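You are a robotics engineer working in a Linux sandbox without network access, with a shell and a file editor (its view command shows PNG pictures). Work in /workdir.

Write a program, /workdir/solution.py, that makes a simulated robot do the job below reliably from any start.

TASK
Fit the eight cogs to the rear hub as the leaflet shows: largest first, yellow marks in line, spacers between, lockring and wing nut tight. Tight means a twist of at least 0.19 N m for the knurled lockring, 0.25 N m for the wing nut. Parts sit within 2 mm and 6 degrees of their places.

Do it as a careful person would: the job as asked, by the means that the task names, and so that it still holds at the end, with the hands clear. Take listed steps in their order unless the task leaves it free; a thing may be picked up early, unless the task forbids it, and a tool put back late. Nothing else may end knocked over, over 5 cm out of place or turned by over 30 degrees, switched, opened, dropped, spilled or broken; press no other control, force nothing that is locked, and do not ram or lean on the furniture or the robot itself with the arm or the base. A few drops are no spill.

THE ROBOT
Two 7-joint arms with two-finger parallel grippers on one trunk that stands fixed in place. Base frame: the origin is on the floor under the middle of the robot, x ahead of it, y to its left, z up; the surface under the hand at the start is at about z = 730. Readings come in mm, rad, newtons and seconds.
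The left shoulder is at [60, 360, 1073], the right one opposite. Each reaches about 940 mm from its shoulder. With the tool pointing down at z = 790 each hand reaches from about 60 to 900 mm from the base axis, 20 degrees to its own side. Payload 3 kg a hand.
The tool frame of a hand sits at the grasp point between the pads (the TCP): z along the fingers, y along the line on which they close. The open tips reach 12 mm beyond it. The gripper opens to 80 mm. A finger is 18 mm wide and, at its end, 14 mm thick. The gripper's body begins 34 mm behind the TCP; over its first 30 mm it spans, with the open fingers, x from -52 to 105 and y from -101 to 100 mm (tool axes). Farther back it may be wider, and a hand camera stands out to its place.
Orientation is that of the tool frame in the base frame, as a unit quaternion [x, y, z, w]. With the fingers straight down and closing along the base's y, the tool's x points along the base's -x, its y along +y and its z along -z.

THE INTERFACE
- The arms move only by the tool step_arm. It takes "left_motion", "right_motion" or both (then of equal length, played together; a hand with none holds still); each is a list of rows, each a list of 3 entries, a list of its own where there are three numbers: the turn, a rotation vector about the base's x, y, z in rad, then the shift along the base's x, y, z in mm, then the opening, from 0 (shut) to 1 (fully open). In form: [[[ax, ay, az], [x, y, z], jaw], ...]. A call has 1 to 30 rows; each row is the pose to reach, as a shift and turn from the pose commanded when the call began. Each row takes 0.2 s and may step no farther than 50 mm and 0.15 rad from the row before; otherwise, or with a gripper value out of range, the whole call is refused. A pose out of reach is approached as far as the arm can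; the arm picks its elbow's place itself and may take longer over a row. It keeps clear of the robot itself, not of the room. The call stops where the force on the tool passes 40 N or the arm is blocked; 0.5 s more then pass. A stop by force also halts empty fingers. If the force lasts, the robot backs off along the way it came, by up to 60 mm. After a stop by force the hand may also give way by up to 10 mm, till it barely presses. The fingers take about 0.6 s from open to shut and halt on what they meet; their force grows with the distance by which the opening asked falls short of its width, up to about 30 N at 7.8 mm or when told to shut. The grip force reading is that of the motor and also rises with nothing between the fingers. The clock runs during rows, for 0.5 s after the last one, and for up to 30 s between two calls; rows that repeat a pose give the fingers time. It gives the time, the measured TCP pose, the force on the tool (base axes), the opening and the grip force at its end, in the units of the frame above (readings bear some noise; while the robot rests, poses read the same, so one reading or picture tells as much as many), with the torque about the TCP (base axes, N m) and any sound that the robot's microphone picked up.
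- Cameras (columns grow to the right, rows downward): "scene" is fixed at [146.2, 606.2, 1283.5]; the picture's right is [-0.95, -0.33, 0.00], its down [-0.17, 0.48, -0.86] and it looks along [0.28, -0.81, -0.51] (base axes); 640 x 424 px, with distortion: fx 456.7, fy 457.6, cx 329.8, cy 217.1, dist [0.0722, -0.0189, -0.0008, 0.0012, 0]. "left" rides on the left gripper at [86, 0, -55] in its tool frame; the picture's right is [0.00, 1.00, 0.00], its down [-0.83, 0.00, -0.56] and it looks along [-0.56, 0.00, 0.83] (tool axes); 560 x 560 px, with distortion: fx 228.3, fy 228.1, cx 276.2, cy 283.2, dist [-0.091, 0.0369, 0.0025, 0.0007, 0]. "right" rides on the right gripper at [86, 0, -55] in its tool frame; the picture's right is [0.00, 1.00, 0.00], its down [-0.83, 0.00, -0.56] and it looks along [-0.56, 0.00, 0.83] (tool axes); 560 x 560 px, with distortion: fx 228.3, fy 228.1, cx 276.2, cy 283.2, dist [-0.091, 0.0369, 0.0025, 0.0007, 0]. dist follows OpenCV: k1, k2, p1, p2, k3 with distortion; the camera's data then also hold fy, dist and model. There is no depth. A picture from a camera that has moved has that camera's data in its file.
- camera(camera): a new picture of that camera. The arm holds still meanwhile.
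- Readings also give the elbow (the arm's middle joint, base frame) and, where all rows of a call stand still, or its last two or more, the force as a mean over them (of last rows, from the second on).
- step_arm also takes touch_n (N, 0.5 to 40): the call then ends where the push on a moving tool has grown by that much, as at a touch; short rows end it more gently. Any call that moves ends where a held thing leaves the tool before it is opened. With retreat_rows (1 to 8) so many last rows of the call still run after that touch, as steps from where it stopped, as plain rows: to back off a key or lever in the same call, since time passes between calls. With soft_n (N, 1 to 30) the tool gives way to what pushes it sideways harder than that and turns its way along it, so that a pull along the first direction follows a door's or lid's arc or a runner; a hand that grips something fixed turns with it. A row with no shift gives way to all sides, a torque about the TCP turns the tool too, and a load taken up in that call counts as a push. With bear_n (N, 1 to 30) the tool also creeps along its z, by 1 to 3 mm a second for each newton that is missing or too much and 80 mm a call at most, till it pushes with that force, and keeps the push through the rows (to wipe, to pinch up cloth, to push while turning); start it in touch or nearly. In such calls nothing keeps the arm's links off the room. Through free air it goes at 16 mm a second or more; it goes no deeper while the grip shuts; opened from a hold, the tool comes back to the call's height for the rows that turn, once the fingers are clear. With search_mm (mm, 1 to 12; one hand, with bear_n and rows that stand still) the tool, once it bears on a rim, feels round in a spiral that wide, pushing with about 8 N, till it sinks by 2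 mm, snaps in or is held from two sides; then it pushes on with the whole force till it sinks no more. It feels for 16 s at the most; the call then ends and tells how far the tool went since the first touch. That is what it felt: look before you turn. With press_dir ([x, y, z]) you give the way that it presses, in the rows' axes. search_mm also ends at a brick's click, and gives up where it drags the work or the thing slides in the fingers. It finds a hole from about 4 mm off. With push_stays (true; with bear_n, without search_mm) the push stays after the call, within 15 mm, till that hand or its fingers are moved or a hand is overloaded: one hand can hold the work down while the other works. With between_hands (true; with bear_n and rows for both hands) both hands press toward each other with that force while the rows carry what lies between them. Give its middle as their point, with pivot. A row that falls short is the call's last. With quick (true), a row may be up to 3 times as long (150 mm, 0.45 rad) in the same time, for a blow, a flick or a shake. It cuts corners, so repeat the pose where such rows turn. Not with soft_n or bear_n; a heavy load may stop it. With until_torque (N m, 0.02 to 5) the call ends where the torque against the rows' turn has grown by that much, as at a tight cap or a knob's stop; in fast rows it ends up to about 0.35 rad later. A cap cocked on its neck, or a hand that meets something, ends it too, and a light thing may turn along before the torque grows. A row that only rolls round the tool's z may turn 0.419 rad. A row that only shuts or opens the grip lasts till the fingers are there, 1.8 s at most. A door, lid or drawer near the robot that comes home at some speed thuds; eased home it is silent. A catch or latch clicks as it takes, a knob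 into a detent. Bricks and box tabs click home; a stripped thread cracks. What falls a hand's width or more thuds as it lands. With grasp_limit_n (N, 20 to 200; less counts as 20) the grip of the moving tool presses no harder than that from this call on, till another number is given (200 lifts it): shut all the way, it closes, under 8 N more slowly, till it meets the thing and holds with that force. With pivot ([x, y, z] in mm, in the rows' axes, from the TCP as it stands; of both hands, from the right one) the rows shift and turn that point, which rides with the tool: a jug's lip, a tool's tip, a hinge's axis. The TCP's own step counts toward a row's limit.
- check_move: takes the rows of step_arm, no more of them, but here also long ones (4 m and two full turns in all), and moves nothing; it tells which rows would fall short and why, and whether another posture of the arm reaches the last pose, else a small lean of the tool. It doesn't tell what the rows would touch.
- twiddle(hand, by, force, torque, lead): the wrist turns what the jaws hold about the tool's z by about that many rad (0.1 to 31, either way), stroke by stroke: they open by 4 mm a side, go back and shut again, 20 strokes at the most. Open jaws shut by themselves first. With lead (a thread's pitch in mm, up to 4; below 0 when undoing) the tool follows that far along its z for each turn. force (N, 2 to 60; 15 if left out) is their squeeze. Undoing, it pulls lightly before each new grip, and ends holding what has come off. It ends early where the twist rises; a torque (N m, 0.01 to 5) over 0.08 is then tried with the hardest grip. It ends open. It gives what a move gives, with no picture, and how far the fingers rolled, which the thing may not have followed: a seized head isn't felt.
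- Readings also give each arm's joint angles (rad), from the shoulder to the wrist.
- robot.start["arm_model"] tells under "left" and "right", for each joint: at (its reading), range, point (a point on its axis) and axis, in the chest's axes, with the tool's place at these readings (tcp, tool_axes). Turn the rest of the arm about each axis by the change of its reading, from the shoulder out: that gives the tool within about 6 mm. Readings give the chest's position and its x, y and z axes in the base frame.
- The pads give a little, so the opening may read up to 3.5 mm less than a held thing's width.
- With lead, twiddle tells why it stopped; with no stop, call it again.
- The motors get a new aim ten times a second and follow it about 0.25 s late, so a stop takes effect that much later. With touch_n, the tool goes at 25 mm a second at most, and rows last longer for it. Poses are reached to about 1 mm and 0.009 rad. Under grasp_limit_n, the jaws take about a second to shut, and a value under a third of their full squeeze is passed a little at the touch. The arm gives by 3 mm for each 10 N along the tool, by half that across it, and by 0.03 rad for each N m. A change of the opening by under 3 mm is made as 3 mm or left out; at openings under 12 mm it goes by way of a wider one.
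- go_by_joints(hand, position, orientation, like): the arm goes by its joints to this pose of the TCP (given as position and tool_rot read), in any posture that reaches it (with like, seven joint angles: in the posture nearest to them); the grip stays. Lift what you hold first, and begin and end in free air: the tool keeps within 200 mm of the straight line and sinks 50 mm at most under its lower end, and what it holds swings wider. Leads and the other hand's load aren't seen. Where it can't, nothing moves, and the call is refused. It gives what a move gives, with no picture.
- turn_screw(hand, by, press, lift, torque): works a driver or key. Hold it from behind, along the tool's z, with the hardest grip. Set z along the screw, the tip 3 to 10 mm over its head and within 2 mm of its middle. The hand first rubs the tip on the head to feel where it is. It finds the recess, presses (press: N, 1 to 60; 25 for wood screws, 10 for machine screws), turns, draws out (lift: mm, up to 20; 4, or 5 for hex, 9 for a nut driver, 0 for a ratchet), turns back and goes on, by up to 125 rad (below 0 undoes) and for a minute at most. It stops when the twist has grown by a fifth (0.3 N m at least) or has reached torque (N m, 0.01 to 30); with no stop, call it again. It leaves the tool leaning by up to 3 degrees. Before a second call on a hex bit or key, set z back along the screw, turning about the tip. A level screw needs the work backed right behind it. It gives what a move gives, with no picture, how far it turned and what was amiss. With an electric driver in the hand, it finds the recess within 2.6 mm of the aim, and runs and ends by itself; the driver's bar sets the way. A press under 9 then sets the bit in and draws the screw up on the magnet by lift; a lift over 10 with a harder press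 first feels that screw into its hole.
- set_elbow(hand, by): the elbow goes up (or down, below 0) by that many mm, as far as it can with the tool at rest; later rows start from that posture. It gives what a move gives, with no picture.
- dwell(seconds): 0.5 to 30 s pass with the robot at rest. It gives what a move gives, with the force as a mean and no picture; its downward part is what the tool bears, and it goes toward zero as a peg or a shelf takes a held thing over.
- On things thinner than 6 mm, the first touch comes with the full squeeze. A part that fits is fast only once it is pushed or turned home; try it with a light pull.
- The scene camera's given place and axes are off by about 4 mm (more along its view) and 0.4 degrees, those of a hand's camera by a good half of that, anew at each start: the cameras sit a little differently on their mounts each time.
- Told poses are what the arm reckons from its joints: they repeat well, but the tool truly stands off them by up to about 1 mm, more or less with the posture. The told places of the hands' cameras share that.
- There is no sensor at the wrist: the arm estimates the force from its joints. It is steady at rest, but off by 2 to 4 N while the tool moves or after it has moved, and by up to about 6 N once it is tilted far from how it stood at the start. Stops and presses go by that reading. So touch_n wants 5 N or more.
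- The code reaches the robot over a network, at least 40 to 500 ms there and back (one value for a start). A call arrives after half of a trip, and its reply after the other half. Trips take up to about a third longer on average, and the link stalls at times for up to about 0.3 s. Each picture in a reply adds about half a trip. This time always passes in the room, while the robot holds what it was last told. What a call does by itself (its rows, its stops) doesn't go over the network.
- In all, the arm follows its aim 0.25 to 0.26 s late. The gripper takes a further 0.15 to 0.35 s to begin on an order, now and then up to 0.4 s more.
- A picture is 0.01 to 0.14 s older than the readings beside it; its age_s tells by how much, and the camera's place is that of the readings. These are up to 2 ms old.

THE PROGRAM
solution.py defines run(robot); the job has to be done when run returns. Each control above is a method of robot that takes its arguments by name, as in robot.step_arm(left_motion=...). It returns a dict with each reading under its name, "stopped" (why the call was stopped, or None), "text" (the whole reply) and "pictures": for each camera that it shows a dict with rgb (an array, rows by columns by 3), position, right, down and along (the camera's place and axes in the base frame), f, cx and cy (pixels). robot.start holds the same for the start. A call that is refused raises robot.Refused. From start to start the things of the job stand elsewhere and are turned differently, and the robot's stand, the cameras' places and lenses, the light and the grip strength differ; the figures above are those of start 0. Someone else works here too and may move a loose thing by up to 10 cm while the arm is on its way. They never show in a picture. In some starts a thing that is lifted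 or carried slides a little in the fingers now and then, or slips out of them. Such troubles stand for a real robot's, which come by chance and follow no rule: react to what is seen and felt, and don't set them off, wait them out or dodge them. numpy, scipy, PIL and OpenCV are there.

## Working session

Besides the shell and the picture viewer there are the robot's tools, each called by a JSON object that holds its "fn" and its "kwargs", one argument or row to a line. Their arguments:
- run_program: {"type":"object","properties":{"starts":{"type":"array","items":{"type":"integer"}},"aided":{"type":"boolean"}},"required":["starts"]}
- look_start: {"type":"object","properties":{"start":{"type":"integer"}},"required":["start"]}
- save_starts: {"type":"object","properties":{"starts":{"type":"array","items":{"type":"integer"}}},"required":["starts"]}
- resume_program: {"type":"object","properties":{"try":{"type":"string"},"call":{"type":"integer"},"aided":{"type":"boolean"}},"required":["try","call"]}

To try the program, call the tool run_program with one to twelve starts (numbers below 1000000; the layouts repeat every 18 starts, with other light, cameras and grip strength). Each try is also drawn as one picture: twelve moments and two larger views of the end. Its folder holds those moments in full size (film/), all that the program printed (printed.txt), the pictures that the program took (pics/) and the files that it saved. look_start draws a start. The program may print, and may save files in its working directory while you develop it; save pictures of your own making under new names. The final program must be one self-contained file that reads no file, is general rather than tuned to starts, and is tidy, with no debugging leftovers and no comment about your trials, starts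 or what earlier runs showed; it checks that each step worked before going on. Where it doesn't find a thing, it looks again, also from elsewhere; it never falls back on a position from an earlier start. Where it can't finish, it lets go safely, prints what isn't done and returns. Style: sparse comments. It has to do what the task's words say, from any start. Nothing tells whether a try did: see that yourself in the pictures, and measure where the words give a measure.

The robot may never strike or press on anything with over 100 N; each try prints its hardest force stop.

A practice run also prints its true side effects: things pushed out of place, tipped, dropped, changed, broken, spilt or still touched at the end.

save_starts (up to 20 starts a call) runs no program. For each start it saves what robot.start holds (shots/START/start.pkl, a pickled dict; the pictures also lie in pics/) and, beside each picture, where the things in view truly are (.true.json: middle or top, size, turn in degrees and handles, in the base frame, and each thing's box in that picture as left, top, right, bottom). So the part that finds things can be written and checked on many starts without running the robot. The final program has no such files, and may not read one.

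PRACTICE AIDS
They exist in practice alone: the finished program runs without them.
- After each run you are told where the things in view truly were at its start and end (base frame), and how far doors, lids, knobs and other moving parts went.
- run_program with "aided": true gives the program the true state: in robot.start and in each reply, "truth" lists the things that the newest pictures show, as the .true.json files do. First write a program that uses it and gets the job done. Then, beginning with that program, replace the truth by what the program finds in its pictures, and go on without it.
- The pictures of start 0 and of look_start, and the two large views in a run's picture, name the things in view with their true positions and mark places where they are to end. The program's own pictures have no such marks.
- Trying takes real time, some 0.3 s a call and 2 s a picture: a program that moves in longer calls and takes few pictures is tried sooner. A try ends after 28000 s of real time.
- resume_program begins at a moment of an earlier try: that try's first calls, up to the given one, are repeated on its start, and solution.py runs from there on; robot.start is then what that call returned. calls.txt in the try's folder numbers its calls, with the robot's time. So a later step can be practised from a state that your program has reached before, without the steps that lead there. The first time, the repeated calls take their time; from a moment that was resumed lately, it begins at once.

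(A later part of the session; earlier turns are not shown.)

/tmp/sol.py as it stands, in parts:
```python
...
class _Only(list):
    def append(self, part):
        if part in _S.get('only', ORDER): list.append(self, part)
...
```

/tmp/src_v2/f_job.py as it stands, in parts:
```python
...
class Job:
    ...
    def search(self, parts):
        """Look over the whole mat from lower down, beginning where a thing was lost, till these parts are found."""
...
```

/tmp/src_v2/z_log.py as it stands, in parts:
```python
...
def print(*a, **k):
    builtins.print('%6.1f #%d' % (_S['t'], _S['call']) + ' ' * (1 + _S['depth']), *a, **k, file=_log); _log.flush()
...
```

```bash
cd /workdir; for x in "030_start74 97" "030_start74 248" "030_start77 379" "035_start90 377" "035_start91 147" "035_start94 127" "035_start97 377" "037_start102 284" "037_start106 147" "037_start106 395"; do set -- $x; echo "--- $1 $2"; awk -v n=$2 '{c=substr($2,2)+0} c>=n-3 && c<=n' runs/$1/log.txt | grep -E " \. " | cut -c1-100; awk -v n=$2 '{c=substr($2,2)+0} c>n' runs/$1/log.txt | grep -E " pin " | head -1 | cut -c1-160; done
```

```text
--- 030_start74 97
 179.8 #94    . l step 8 340.0 246.7 770.2 y74.8 t34.0 w 79.9 g 0.1 F [0.8, -0.1, -0.6] Tz -0.24 q 0
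 181.8 #95    . l step 3 340.0 246.8 769.9 y74.8 t34.0 w 78.5 g 20.1 F [0.8, 0.2, -0.8] Tz -0.25 q 0
 183.0 #96    . l step 3 340.0 246.7 769.9 y74.8 t34.0 w 78.5 g 19.7 F [0.8, 0.2, -0.8] Tz -0.24 q 0
 184.5 #97    . l step 4 340.2 246.8 785.9 y74.8 t34.0 w 68.4 g 0.0 F [0.8, 0.3, -1.6] Tz -0.1 q 0.1
 193.5 #103    pin 19-tooth cog 0.84 P(339.7 245.4 762.0 y154.8 l0.0) true []
--- 030_start74 248
 432.6 #245    . l step 4 331.7 136.9 785.9 y79.8 t34.3 w 62.6 g 20.4 F [-0.4, -1.4, -2.1] Tz -0.2 q
 433.6 #246     . r step 2 480.1 -189.9 949.3 y-90.3 t33.8 w 79.9 g 0.0 F [-1.4, -1.0, 0.5] Tz -0.08
 435.2 #247     . r step 5 480.4 -285.0 980.6 y-90.1 t33.9 w 79.9 g 0.0 F [-1.5, -1.1, 1.2] Tz 0.03 
 436.7 #248     . l step 4 332.2 137.4 919.7 y79.8 t34.4 w 0.0 g 14.7 F [0.0, 0.3, -1.2] Tz -0.16 q 
 455.5 #260    pin 15-tooth cog 0.91 P(330.8 135.2 762.0 y-178.8 l0.0) true []
--- 030_start77 379
 663.9 #376     . l step 4 445.6 -52.3 933.3 y-25.2 t0.1 w 50.2 g 35.3 F [-0.7, 1.2, -2.9] Tz -0.01 
 666.0 #377     . l step 7 533.9 -211.2 933.7 y-39.9 t0.3 w 50.2 g 35.7 F [-0.5, 2.6, -0.2] Tz 0.06 
 668.4 #379     . l step 7 480.5 -163.8 934.0 y-40.2 t0.2 w 0.0 g 25.2 F [-0.9, 3.2, -2.3] Tz 0.18 q
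--- 035_start90 377
 623.6 #374    . l step 3 445.5 -53.2 770.9 y-24.8 t0.1 w 50.4 g 34.1 F [-0.2, -0.6, 0.9] Tz 0.07 q 
 625.1 #375    . l step 4 445.6 -53.1 787.2 y-24.8 t0.1 w 50.4 g 34.3 F [-1.1, -1.0, -0.8] Tz -0.15 
 626.9 #376     . r step 6 481.2 -499.0 980.0 y-89.6 t33.9 w 80.1 g 0.1 F [-2.1, -2.3, -2.1] Tz -0.0
 628.5 #377     . l step 4 445.7 -53.7 931.6 y-24.8 t0.2 w 0.0 g 24.1 F [-0.5, 0.0, -0.7] Tz -0.2 q 
 679.1 #408    pin 12-tooth cog 0.83 P(446.5 -51.9 762.0 y-164.4 l0.0) true []
--- 035_start91 147
 256.0 #144     . r step 2 479.9 -190.8 949.9 y-90.3 t33.9 w 80.0 g 0.0 F [-0.8, 2.0, -0.8] Tz 0.3 q
 257.7 #145     . r step 5 480.2 -292.8 980.0 y-89.8 t33.7 w 80.0 g 0.0 F [-1.0, 0.7, -0.8] Tz 0.02 
 259.1 #146     . l step 4 559.6 151.4 932.6 y90.2 t34.1 w 70.3 g 29.8 F [0.6, 1.1, -3.7] Tz -0.15 q
 261.1 #147     . l step 6 515.0 -2.4 933.9 y61.2 t33.9 w 0.0 g 22.6 F [0.0, 2.3, -1.9] Tz 0.07 q 0.
 306.4 #175    pin 17-tooth cog 0.64 P(520.6 14.6 762.0 y-166.6 l0.0) true []
--- 035_start94 127
 250.9 #124    . l step 4 339.9 247.3 785.6 y74.8 t34.1 w 78.3 g 29.9 F [2.8, -0.8, -2.6] Tz -0.14 q
 252.2 #125     . r step 2 480.0 -192.0 950.0 y-90.2 t34.1 w 80.0 g 0.1 F [-0.5, 1.7, -2.7] Tz -0.12
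 254.1 #126     . r step 5 480.3 -284.5 980.3 y-90.2 t34.1 w 80.0 g 0.1 F [1.3, 2.3, -0.1] Tz -0.07 
 255.9 #127     . l step 4 339.7 247.5 932.9 y75.1 t33.9 w 68.5 g 0.0 F [0.8, -1.4, -0.2] Tz -0.06 q
 283.3 #142    pin 19-tooth cog 0.86 P(339.7 244.7 762.0 y154.8 l0.0) true []
--- 035_start97 377
 650.8 #374    . l step 4 544.9 96.7 786.2 y-25.0 t0.2 w 50.2 g 39.4 F [1.2, 0.1, 0.1] Tz -0.04 q 0.
 652.6 #375     . r step 6 580.9 -351.3 979.7 y-90.1 t33.9 w 80.0 g 0.0 F [-2.0, 1.3, -0.8] Tz -0.18
 654.1 #376     . l step 4 545.1 96.9 933.1 y-25.0 t0.3 w 50.2 g 39.8 F [0.6, -0.1, -0.4] Tz -0.02 q
 655.9 #377     . l step 7 634.6 -61.6 933.9 y-40.2 t0.3 w 21.6 g 0.1 F [-0.1, -0.3, 0.0] Tz 0.0 q 0
 701.4 #406    pin 12-tooth cog 0.72 P(622.4 -101.9 739.8 y176.6 l0.0) true []
--- 037_start102 284
 551.6 #281    . l step 4 444.5 261.6 785.8 y99.8 t34.0 w 58.7 g 23.8 F [0.8, 1.1, -3.7] Tz -0.16 q 
 552.9 #282     . r step 2 479.9 -190.2 950.7 y-90.3 t33.9 w 80.0 g 0.1 F [1.1, 2.5, 3.1] Tz -0.04 q
 554.8 #283     . r step 5 479.6 -285.2 979.4 y-90.3 t33.9 w 80.0 g 0.1 F [-1.0, 2.4, 0.4] Tz -0.01 
 556.5 #284     . l step 4 444.6 261.4 919.1 y100.0 t33.8 w 7.4 g 0.2 F [1.0, -1.7, -2.2] Tz -0.12 q
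 590.8 #299    pin 14-tooth cog 0.86 P(445.7 260.6 762.0 y-160.7 l0.0) true []
--- 037_start106 147
 282.7 #144    . l step 4 660.8 151.7 786.0 y90.1 t33.9 w 70.3 g 30.5 F [-0.3, 0.6, -2.3] Tz -0.22 q
 283.9 #145     . r step 2 580.4 -188.9 949.9 y-90.3 t33.8 w 79.9 g 0.0 F [0.5, -1.2, -0.5] Tz -0.02
 285.7 #146     . r step 5 580.6 -292.2 980.2 y-90.3 t33.9 w 79.9 g 0.2 F [-1.5, 0.4, 0.4] Tz -0.17 
 287.3 #147     . l step 4 660.3 151.4 917.3 y89.7 t33.8 w 60.5 g 0.1 F [-0.5, 0.7, -0.3] Tz 0.1 q 0
 321.3 #162    pin 17-tooth cog 0.85 P(660.4 149.4 762.0 y-149.9 l0.0) true []
--- 037_start106 395
 744.0 #392    . l step 3 546.9 46.8 770.0 y-25.0 t0.3 w 50.4 g 30.5 F [0.4, -0.1, 0.0] Tz 0.15 q 0.
 745.6 #393    . l step 4 546.7 47.1 786.7 y-25.0 t0.3 w 50.4 g 30.3 F [1.1, 0.5, -0.8] Tz -0.11 q 0
 747.6 #394     . r step 6 580.8 -398.9 979.5 y-90.1 t34.0 w 79.9 g 0.0 F [0.3, -0.5, 0.8] Tz 0.12 q
 749.3 #395     . l step 4 546.9 47.4 934.0 y-25.3 t0.2 w 17.8 g 0.2 F [0.9, -0.3, -1.0] Tz -0.07 q 
 815.3 #426    pin 12-tooth cog 0.80 P(544.4 48.8 762.0 y-165.5 l0.0) true []
```

```bash
cd /workdir; for d in runs/044_*; do awk -v d=$(basename $d) '/DROPPED/{s=$0; sub(/^.*DROPPED/,"",s); c=$2; found=""} /< take_stock/{t=$0; sub(/^.*cpu [0-9.]+/,"",t); if (t ~ /:/) found=found " " $2 t} /LOST|GAVE UP/{print d, c, s, "=>", found}' $d/log.txt; done | cut -c1-330
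```

```text
044_start0 #79  14-tooth cog from 115 lies [([2.0, -115.0], 757, 35)] =>  #104 14g:0.71(478 -49 759)
044_start0 #223  16-tooth cog from 138 lies [([-70.0, -119.0], 764, 179)] =>  #249 16g:0.66(550 -47 762) #288 12g:0.60(561 -47 762)
044_start1 #80  14-tooth cog from 70 lies [([-13.0, -69.0], 750, 159)] =>  #105 14g:0.75(493 4 752)
044_start1 #181  15-tooth cog from 69 lies [([-16.0, -109.0], 753, 155)] =>  #206 15g:0.75(496 44 755)
044_start11 #119  13-tooth cog from 73 lies [([3.0, -74.0], 759, 11)] =>  #144 13g:0.77(475 9 761) #159 13g:0.44(486 5 740)
044_start11 #279  12-tooth cog from 66 lies [([47.0, -51.0], 750, 24)] =>  #305 12g:0.67(433 -14 751)
044_start13 #164  14-tooth cog from 46 lies [([-60.0, -16.0], 755, 148)] =>  #191 14g:0.63(540 -49 756) #233 14g:0.75(559 -32 740)
044_start16 #81  12-tooth cog from 69 lies [([-50.0, -46.0], 750, 157)] =>  #106 12g:0.71(632 -19 753)
044_start3 #80  15-tooth cog from 70 lies [([-12.0, -72.0], 750, 162)] =>  #105 15g:0.73(541 57 751)
044_start5 #79  14-tooth cog from 104 lies [([-0.0, -106.0], 756, 34)] =>  #104 14g:0.74(479 -59 758)
044_start5 #208  16-tooth cog from 133 lies [([-49.0, -94.0], 756, 29)] =>  #234 16g:0.66(529 -70 758)
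044_start5 #312  15-tooth cog from 70 lies [([-29.0, -57.0], 754, 178)] =>  #337 15g:0.72(509 -106 754)
044_start6 #179  12-tooth cog from 49 lies [([-47.0, 0.0], 758, 133)] =>  #216 12g:0.50(627 -116 759) #252 12g:0.70(653 -137 740)
044_start7 #305  12-tooth cog from 67 lies [([-32.0, -71.0], 753, 165)] =>  #330 12g:0.43(614 56 762)
044_start8 #216  12-tooth cog from 36 lies [([-56.0, 43.0], 749, 22)] =>  #243 12g:0.63(536 -106 755)
```

```bash
cd /workdir; python3 - <<'E'
import glob,re,numpy as np
rows=[]
for f in glob.glob('runs/0[34]*/log.txt'):
    L=open(f).read().split('\n')
    for i,l in enumerate(L):
        m=re.search(r'YELLOW (\d+) (\S+) (\S+)',l)
        if m:
            t=re.search(r'true \[\(\[.*?\], \S+ (\d+)\)',L[i+1])
            rows.append((f.split('/')[1],l.split()[1],int(m[1]),float(m[2]),float(m[3]),int(t[1]) if t else -1))
print(len(rows))
up=[r for r in rows if 0<=r[5]<90]; dn=[r for r in rows if r[5]>=90]; un=[r for r in rows if r[5]<0]
print('up',len(up),np.percentile([r[3] for r in up],[0,1,5,50,100])); print(sorted(up,key=lambda r:r[3])[:8]); print([r for r in up if r[2]][:20])
print('down',dn)
print('unknown',len(un),sorted(un,key=lambda r:r[3])[:8],[r for r in un if r[2]][:20])
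E
cat dev/kin.py | head -60
```

```text
511
up 76 [0.76   0.7675 0.8075 2.09   2.65  ]
[('044_start8', '#31', 0, 0.76, 0.76, 0), ('044_start8', '#29', 0, 0.77, 0.77, 0), ('044_start13', '#29', 0, 0.78, 0.78, 0), ('044_start7', '#29', 0, 0.8, 0.8, 0), ('044_start16', '#29', 0, 0.81, 0.81, 0), ('044_start6', '#28', 0, 0.83, 0.83, 0), ('044_start5', '#30', 0, 0.83, 0.83, 0), ('044_start5', '#28', 0, 0.84, 0.84, 0)]
[]
down [('044_start9', '#153', 8, 0.04, -0.01, 180), ('044_start3', '#249', 4, 0.05, -0.0, 180), ('044_start3', '#350', 5, 0.05, -0.09, 179), ('044_start11', '#275', 9, 0.06, -0.0, 180), ('044_start11', '#394', 10, 0.06, 0.04, 180), ('044_start0', '#219', 0, 0.12, 0.12, 180), ('044_start0', '#262', 9, 0.04, -0.05, 178), ('044_start16', '#292', 11, 0.07, 0.01, 179), ('044_start2', '#145', 7, 0.05, -0.04, 180), ('044_start2', '#258', 6, 0.11, -0.02, 179)]
unknown 425 [('035_start86', '#29', 0, 0.71, 0.71, -1), ('035_start84', '#29', 0, 0.74, 0.74, -1), ('035_start91', '#31', 0, 0.74, 0.74, -1), ('035_start94', '#56', 0, 0.75, 0.75, -1), ('043_start105', '#29', 0, 0.76, 0.76, -1), ('035_start92', '#29', 0, 0.77, 0.77, -1), ('037_start105', '#31', 0, 0.77, 0.77, -1), ('043_start105', '#31', 0, 0.78, 0.78, -1)] []
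import numpy as np, pickle
from scipy.spatial.transform import Rotation as Rot
def rod(a,t):
    K=np.array([[0,-a[2],a[1]],[a[2],0,-a[0]],[-a[1],a[0],0]])
    return np.eye(3)+np.sin(t)*K+(1-np.cos(t))*K@K
class Kin:
    def __init__(s,start,side):
        m=start['arm_model'][side]
        C=np.array(start['chest axes']).T; o=np.array(start['chest position'])
        s.at=np.array(m['at']); s.lo,s.hi=np.array(m['range']).T
        s.pt=np.array(m['point'])+o; s.ax=np.array(m['axis']); s.ax/=np.linalg.norm(s.ax,axis=1,keepdims=True)
        s.tcp=np.array(m['tcp'])+o; s.R0=Rot.from_matrix(np.array(m['tool_axes']).T).as_matrix()
    def fk(s,q):
        R=np.eye(3); t=np.zeros(3); P=[];A=[]
        for p,a,d in zip(s.pt,s.ax,q-s.at):
            P.append(R@p+t); A.append(R@a)
            r=rod(a,d); t=t+R@(p-r@p); R=R@r
        p=R@s.tcp+t; P=np.array(P);A=np.array(A)
        return p,R@s.R0,np.vstack([np.cross(A,p-P).T,A.T*200]),P
    def ik(s,p,R,q,pull=None,n=60):
        q=np.array(q,float)
        for i in range(n):
            a,B,J,_=s.fk(q)
            e=np.r_[p-a,200*Rot.from_matrix(R@B.T).as_rotvec()]
            Ji=J.T@np.linalg.inv(J@J.T+25*np.eye(6)); d=Ji@e
            if pull is not None and i<n-10:
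                nv=np.linalg.svd(J)[2][-1]; d=d+nv*np.clip(0.5*nv@pull(q),-0.1,0.1)
            q=np.clip(q+d*min(1,0.3/(abs(d).max()+1e-9)),s.lo+0.02,s.hi-0.02)
        return q,np.linalg.norm(e)
def Rz(a): return Rot.from_rotvec([0, 0, a]).as_matrix()
def Ry(a): return Rot.from_rotvec([0, a, 0]).as_matrix()
def Rx(a): return Rot.from_rotvec([a, 0, 0]).as_matrix()
DOWN = np.array([[-1., 0, 0], [0, 1, 0], [0, 0, -1]])
def ori(yaw, tilt, roll=0): return Rz(np.radians(yaw)) @ Ry(np.radians(tilt)) @ DOWN @ Rz(np.radians(roll))
```

```bash
cd /workdir; for x in "044_start2 196 202" "044_start2 228 234" "044_start2 251 258" "044_start9 110 116" "044_start9 146 153" "044_start2 352 359" "044_start6 108 115" "044_start3 242 249" "044_start11 268 275"; do set -- $x; echo "--- $x"; dev/lg $1 $2 $3 150 | grep -E " \. |pin |approach" ; done
```

```text
--- 044_start2 196 202
 387.5 #196 pin 12-tooth cog 0.81 P(562.5 -117.5 739.8 y11.4 l0.0) true [([563.0, -118.0, 740.0], 161.0, 180)]
 387.5 #196 < approach Grip(right 562.5 -117.5 750.5 y131.4 t0.0 ((0, 0.0), 0))
 390.4 #197 . r 9 562.3 -116.9 752.0 y131.3 t0.2 w 65.8 g 0.2 F [-0.2, 0.5, 1.3] Tz 0.26 q7 -1.5 {touch_n: 8} 
 392.6 #198 . r 3 562.9 -117.1 752.0 y131.3 t0.1 w 50.4 g 19.4 F [0.4, 0.2, 2.9] Tz 0.12 q7 -1.5 {grasp_limit_n: 20} 
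 393.9 #199 . r 3 563.0 -117.1 752.0 y131.3 t0.1 w 50.2 g 32.8 F [-0.6, 0.5, 2.9] Tz 0.14 q7 -1.5 {grasp_limit_n: 200} 
 395.4 #200 . r 4 562.8 -116.9 767.1 y131.3 t0.1 w 50.2 g 33.4 F [0.9, 0.6, -1.6] Tz 0.03 q7 -1.5 
 397.0 #201 . r 4 563.0 -117.3 935.4 y131.2 t0.1 w 50.2 g 33.4 F [-0.2, 0.2, -2.3] Tz 0.07 q7 -1.7 
 399.8 #202 . r 22 540.3 -120.7 936.4 y45.8 t0.3 w 17.4 g 0.1 F [2.5, 1.8, 0.0] Tz 0.0 q7 -0.3 [STOP 11 (right hand): the held thing left the tool]
--- 044_start2 228 234
 449.4 #229 . r 19 543.4 -118.9 950.1 y146.0 t17.9 w 66.0 g 0.0 F [1.5, 1.3, -0.3] Tz 0.11 q7 -2.0 
 451.3 #230 . r 6 543.1 -117.9 803.0 y145.3 t17.8 w 66.0 g 0.0 F [0.2, 1.6, 0.8] Tz 0.12 q7 -1.9 
 451.3 #231 pin 12-tooth cog 0.74 P(541.8 -118.9 749.7 y-14.6 l18.8) true [([540.0, -118.0, 749.0], 77.0, 160)]
 451.3 #231 < approach Grip(right 544.5 -118.9 761.0 y145.4 t18.8 ((0, 8.3), 0))
 454.3 #232 . r 9 543.9 -118.8 762.0 y145.4 t18.7 w 65.8 g 0.2 F [0.4, 0.1, 3.5] Tz 0.18 q7 -1.9 {touch_n: 8} 
 456.3 #233 . r 3 544.6 -119.2 761.0 y145.7 t18.6 w 50.4 g 18.8 F [1.0, 0.3, 0.3] Tz 0.08 q7 -1.9 {grasp_limit_n: 20} 
 457.4 #234 . r 3 544.5 -119.1 761.0 y145.7 t18.6 w 9.4 g 34.1 F [1.1, 0.5, 0.2] Tz 0.1 q7 -1.9 {grasp_limit_n: 200} [STOP 3 (right hand): the held th
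--- 044_start2 251 258
 497.9 #251 . r 10 530.0 -137.3 757.7 y129.2 t18.7 w 66.3 g 0.1 F [-0.1, 1.4, 0.2] Tz 0.13 q7 -2.0 {touch_n: 8} 
 500.0 #252 . r 3 530.0 -137.4 757.8 y129.2 t18.5 w 51.0 g 19.2 F [0.2, 1.3, 0.2] Tz 0.15 q7 -2.0 {grasp_limit_n: 20} 
 501.4 #253 . r 3 530.0 -137.3 757.8 y129.2 t18.5 w 50.7 g 32.7 F [-0.1, 1.2, 0.1] Tz 0.15 q7 -2.0 {grasp_limit_n: 200} 
 502.9 #254 . r 4 529.4 -136.9 773.1 y129.2 t18.5 w 50.7 g 32.7 F [-0.9, 1.0, -2.0] Tz -0.23 q7 -2.0 
 504.4 #255 . r 4 529.7 -137.5 933.4 y129.1 t18.6 w 50.7 g 33.7 F [1.3, 2.1, -2.2] Tz 0.17 q7 -2.0 
 509.6 #256 . r 22 518.7 -126.8 934.1 y-28.7 t3.1 w 50.7 g 33.0 F [1.1, 0.5, -0.6] Tz 0.09 q7 1.0 
 511.6 #257 . r 6 516.4 -125.1 933.3 y-59.2 t0.3 w 50.7 g 32.9 F [1.4, 0.9, 0.8] Tz 0.21 q7 1.6 
--- 044_start9 110 116
 218.4 #110 pin 12-tooth cog 0.71 P(573.1 -133.7 739.8 y-7.4 l0.0) true [([573.0, -135.0, 740.0], -158.0, 180)]
 218.4 #110 < approach Grip(right 573.1 -133.7 750.5 y112.6 t0.0 ((0, 0.0), 0))
 221.5 #111 . r 9 573.4 -134.4 751.9 y112.7 t0.1 w 65.7 g 0.0 F [0.5, -0.7, 1.5] Tz 0.1 q7 -1.1 {touch_n: 8} 
 223.7 #112 . r 3 573.0 -134.4 751.9 y112.7 t0.1 w 50.6 g 17.8 F [-0.2, -1.4, 2.2] Tz 0.04 q7 -1.1 {grasp_limit_n: 20} 
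 225.2 #113 . r 3 573.0 -134.4 751.9 y112.7 t0.1 w 50.4 g 22.7 F [-0.1, -1.4, 2.0] Tz 0.05 q7 -1.1 {grasp_limit_n: 200} 
 226.8 #114 . r 4 573.8 -134.2 766.4 y112.6 t0.2 w 50.4 g 22.4 F [-0.1, -1.0, -1.5] Tz 0.06 q7 -1.1 
 228.6 #115 . r 4 573.3 -133.9 936.7 y112.7 t0.3 w 50.4 g 22.5 F [0.2, -0.4, -0.9] Tz -0.01 q7 -1.4 
 230.9 #116 . r 22 551.5 -130.0 936.2 y46.7 t0.1 w 11.7 g 0.0 F [0.8, -1.9, -1.3] Tz -0.07 q7 -0.3 [heard: thud, STOP 9 (right hand): the held thing l
--- 044_start9 146 153
 290.1 #146 . r 9 553.0 -129.8 751.7 y130.1 t0.0 w 66.0 g 0.1 F [0.4, 0.2, 1.5] Tz 0.1 q7 -1.3 {touch_n: 8} 
 292.1 #147 . r 3 553.3 -129.9 751.7 y129.9 t0.2 w 50.4 g 17.8 F [0.6, -0.8, 1.3] Tz 0.06 q7 -1.3 {grasp_limit_n: 20} 
 293.5 #148 . r 3 553.3 -129.9 751.7 y129.9 t0.3 w 50.4 g 22.7 F [-0.1, -1.4, 2.2] Tz 0.05 q7 -1.3 {grasp_limit_n: 200} 
 295.1 #149 . r 4 553.0 -130.2 766.9 y129.9 t0.3 w 50.4 g 22.6 F [0.6, -1.5, -0.2] Tz -0.13 q7 -1.3 
 296.7 #150 . r 4 554.1 -131.0 935.9 y129.9 t0.3 w 50.4 g 23.0 F [0.4, -1.9, -2.8] Tz -0.06 q7 -1.6 
 301.9 #151 . r 22 534.1 -109.1 936.0 y-29.2 t0.3 w 50.4 g 23.8 F [0.8, -2.6, -1.6] Tz 0.03 q7 1.1 
 303.6 #152 . r 4 532.8 -109.3 936.0 y-39.3 t0.2 w 50.4 g 22.3 F [0.2, -1.7, 0.3] Tz 0.04 q7 1.3 
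--- 044_start2 352 359
 683.8 #352 . l 3 509.0 84.6 751.6 y16.2 t0.0 w 66.0 g 32.9 F [-1.0, 0.6, 4.3] Tz -0.08 q7 1.2 {grasp_limit_n: 200} 
 685.3 #353 . l 4 508.3 84.6 766.1 y16.2 t0.1 w 66.0 g 33.0 F [0.5, 1.6, 0.2] Tz -0.1 q7 1.2 
 687.2 #354 . r 6 478.9 -415.8 980.0 y-90.4 t33.9 w 79.8 g 0.0 F [-0.9, 1.6, -1.1] Tz 0.15 q7 0.9 
 688.9 #355 . l 4 507.7 84.9 936.8 y16.2 t0.1 w 66.0 g 33.3 F [-0.5, -1.0, -1.0] Tz -0.06 q7 0.9 
 692.3 #356 . l 12 514.4 -125.8 935.6 y-60.5 t0.2 w 66.0 g 33.1 F [0.0, 0.0, 2.3] Tz -0.04 q7 0.1 
 697.5 #358 . l 20 550.5 170.0 946.8 y51.8 t26.2 w 66.0 g 33.5 F [0.6, 0.0, 0.0] Tz -0.05 q7 0.7 
 699.8 #359 . l 6 560.2 256.0 950.4 y85.1 t34.2 w 16.4 g 0.0 F [-0.2, 0.9, 1.0] Tz -0.1 q7 1.0 [heard: thud, STOP 6 (left hand): the held thing left t
--- 044_start6 108 115
 185.2 #108 . r 8 575.6 -33.4 949.7 y120.9 t22.6 w 79.6 g 0.1 F [0.5, 0.8, -0.3] Tz -0.13 q7 -1.1 
 187.0 #109 . r 6 575.8 -32.0 813.8 y120.9 t22.5 w 79.6 g 0.1 F [0.1, 0.6, -0.2] Tz 0.0 q7 -0.9 
 187.0 #110 pin 15-tooth cog 0.73 P(575.0 -33.9 761.4 y-179.3 l11.3) true [([575.0, -33.0, 760.0], -90.0, 12)]
 187.0 #110 < approach Grip(right 575.2 -33.9 769.0 y121.1 t22.8 ((34, 7.5), 0))
 189.5 #111 . r 9 575.3 -33.9 768.6 y121.2 t22.7 w 79.6 g 0.1 F [0.9, 1.8, 0.5] Tz -0.05 q7 -0.8 {touch_n: 8} 
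 191.5 #112 . r 3 575.3 -33.8 769.7 y121.2 t22.7 w 62.6 g 18.3 F [0.6, 1.3, 0.7] Tz -0.12 q7 -0.8 {grasp_limit_n: 20} 
 192.7 #113 . r 3 575.2 -33.8 769.5 y121.2 t22.7 w 62.4 g 30.6 F [1.0, 1.4, 0.7] Tz -0.13 q7 -0.8 {grasp_limit_n: 200} 
 194.0 #114 . r 4 575.4 -34.3 785.2 y121.2 t22.7 w 63.1 g 0.0 F [-0.4, 1.3, -2.5] Tz -0.05 q7 -0.8 
 194.9 #115 . r 4 575.5 -34.5 795.3 y121.4 t22.6 w 4.8 g 0.1 F [0.0, 1.8, -0.5] Tz -0.12 q7 -0.9 [STOP 1 (right hand): the held thing left the tool]
--- 044_start3 242 249
 542.0 #242 . l 3 632.3 10.5 751.3 y157.9 t0.0 w 66.6 g 18.1 F [0.0, 2.2, 3.3] Tz 0.04 q7 -2.4 {grasp_limit_n: 20} 
 543.6 #243 . l 3 632.3 10.4 751.3 y157.9 t0.0 w 66.3 g 23.1 F [0.0, 2.4, 3.3] Tz 0.01 q7 -2.4 {grasp_limit_n: 200} 
 545.4 #244 . l 4 632.2 11.2 766.6 y157.9 t0.0 w 66.3 g 23.1 F [-0.3, 0.9, -1.5] Tz -0.19 q7 -2.4 
 547.1 #245 . r 4 530.6 -328.8 979.4 y0.2 t34.4 w 80.1 g 0.1 F [-0.6, -0.2, -1.2] Tz 0.18 q7 0.1 
 548.9 #246 . l 4 631.7 11.0 935.8 y157.9 t0.1 w 66.3 g 22.8 F [-0.5, 0.4, -2.3] Tz -0.06 q7 -2.5 
 554.4 #247 . l 22 601.2 -31.8 935.9 y-42.8 t0.3 w 66.3 g 22.9 F [0.3, 1.8, -1.1] Tz -0.08 q7 0.2 
 556.5 #248 . l 5 596.8 -39.0 936.6 y-19.2 t0.2 w 66.3 g 23.1 F [0.9, 1.3, -1.3] Tz -0.08 q7 0.6 
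--- 044_start11 268 275
 507.7 #268 . l 3 498.5 69.9 751.1 y27.4 t0.0 w 50.5 g 18.1 F [-0.7, 0.5, 4.5] Tz 0.07 q7 1.4 {grasp_limit_n: 20} 
 509.0 #269 . l 3 498.7 69.9 751.1 y27.4 t0.0 w 50.5 g 25.0 F [-1.2, 1.3, 6.9] Tz 0.08 q7 1.4 {grasp_limit_n: 200} 
 510.4 #270 . l 4 498.7 69.6 766.8 y27.4 t0.0 w 50.5 g 24.6 F [-0.1, 0.3, 0.2] Tz 0.06 q7 1.3 
 512.1 #271 . r 5 479.4 -399.9 980.1 y-0.2 t33.8 w 80.0 g 0.2 F [-2.2, -0.6, -0.3] Tz -0.06 q7 -0.0 
 513.6 #272 . l 4 498.5 70.3 935.7 y27.4 t0.1 w 50.5 g 24.3 F [1.7, -0.1, -0.6] Tz 0.18 q7 1.1 
 518.7 #273 . l 22 429.5 -101.5 935.8 y-131.3 t0.3 w 50.5 g 24.8 F [0.5, 0.6, 0.0] Tz 0.06 q7 -1.1 
 520.2 #274 . l 4 426.0 -109.9 936.3 y-140.2 t0.2 w 50.5 g 24.6 F [0.7, -0.5, 0.7] Tz 0.15 q7 -1.2 
```

```bash
cd /workdir; grep -H -E " pin " runs/0{30,35,37,43}*/log.txt | awk '{for(i=1;i<=NF;i++) if ($i ~ /^P\(/) {q=$(i-1); break}; if (q<0.42) print}' | cut -c1-150
```

```text
runs/035_start86/log.txt: 858.6 #449    pin sleeve -0.01 P(380.0 258.3 748.0 y-0.0 l0.0) true []
runs/037_start105/log.txt: 768.8 #393    pin lockring 0.00 P(327.4 35.4 746.0 y-0.0 l0.0) true []
runs/037_start106/log.txt:1366.9 #732    pin wing nut 0.22 P(473.4 -335.1 745.0 y79.0 l0.0) true []
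runs/037_start106/log.txt:1573.0 #877    pin wing nut 0.25 P(473.4 -334.2 745.0 y78.0 l0.0) true []
runs/037_start106/log.txt:1769.0 #1019    pin wing nut 0.20 P(473.5 -335.0 745.0 y79.2 l0.0) true []
```

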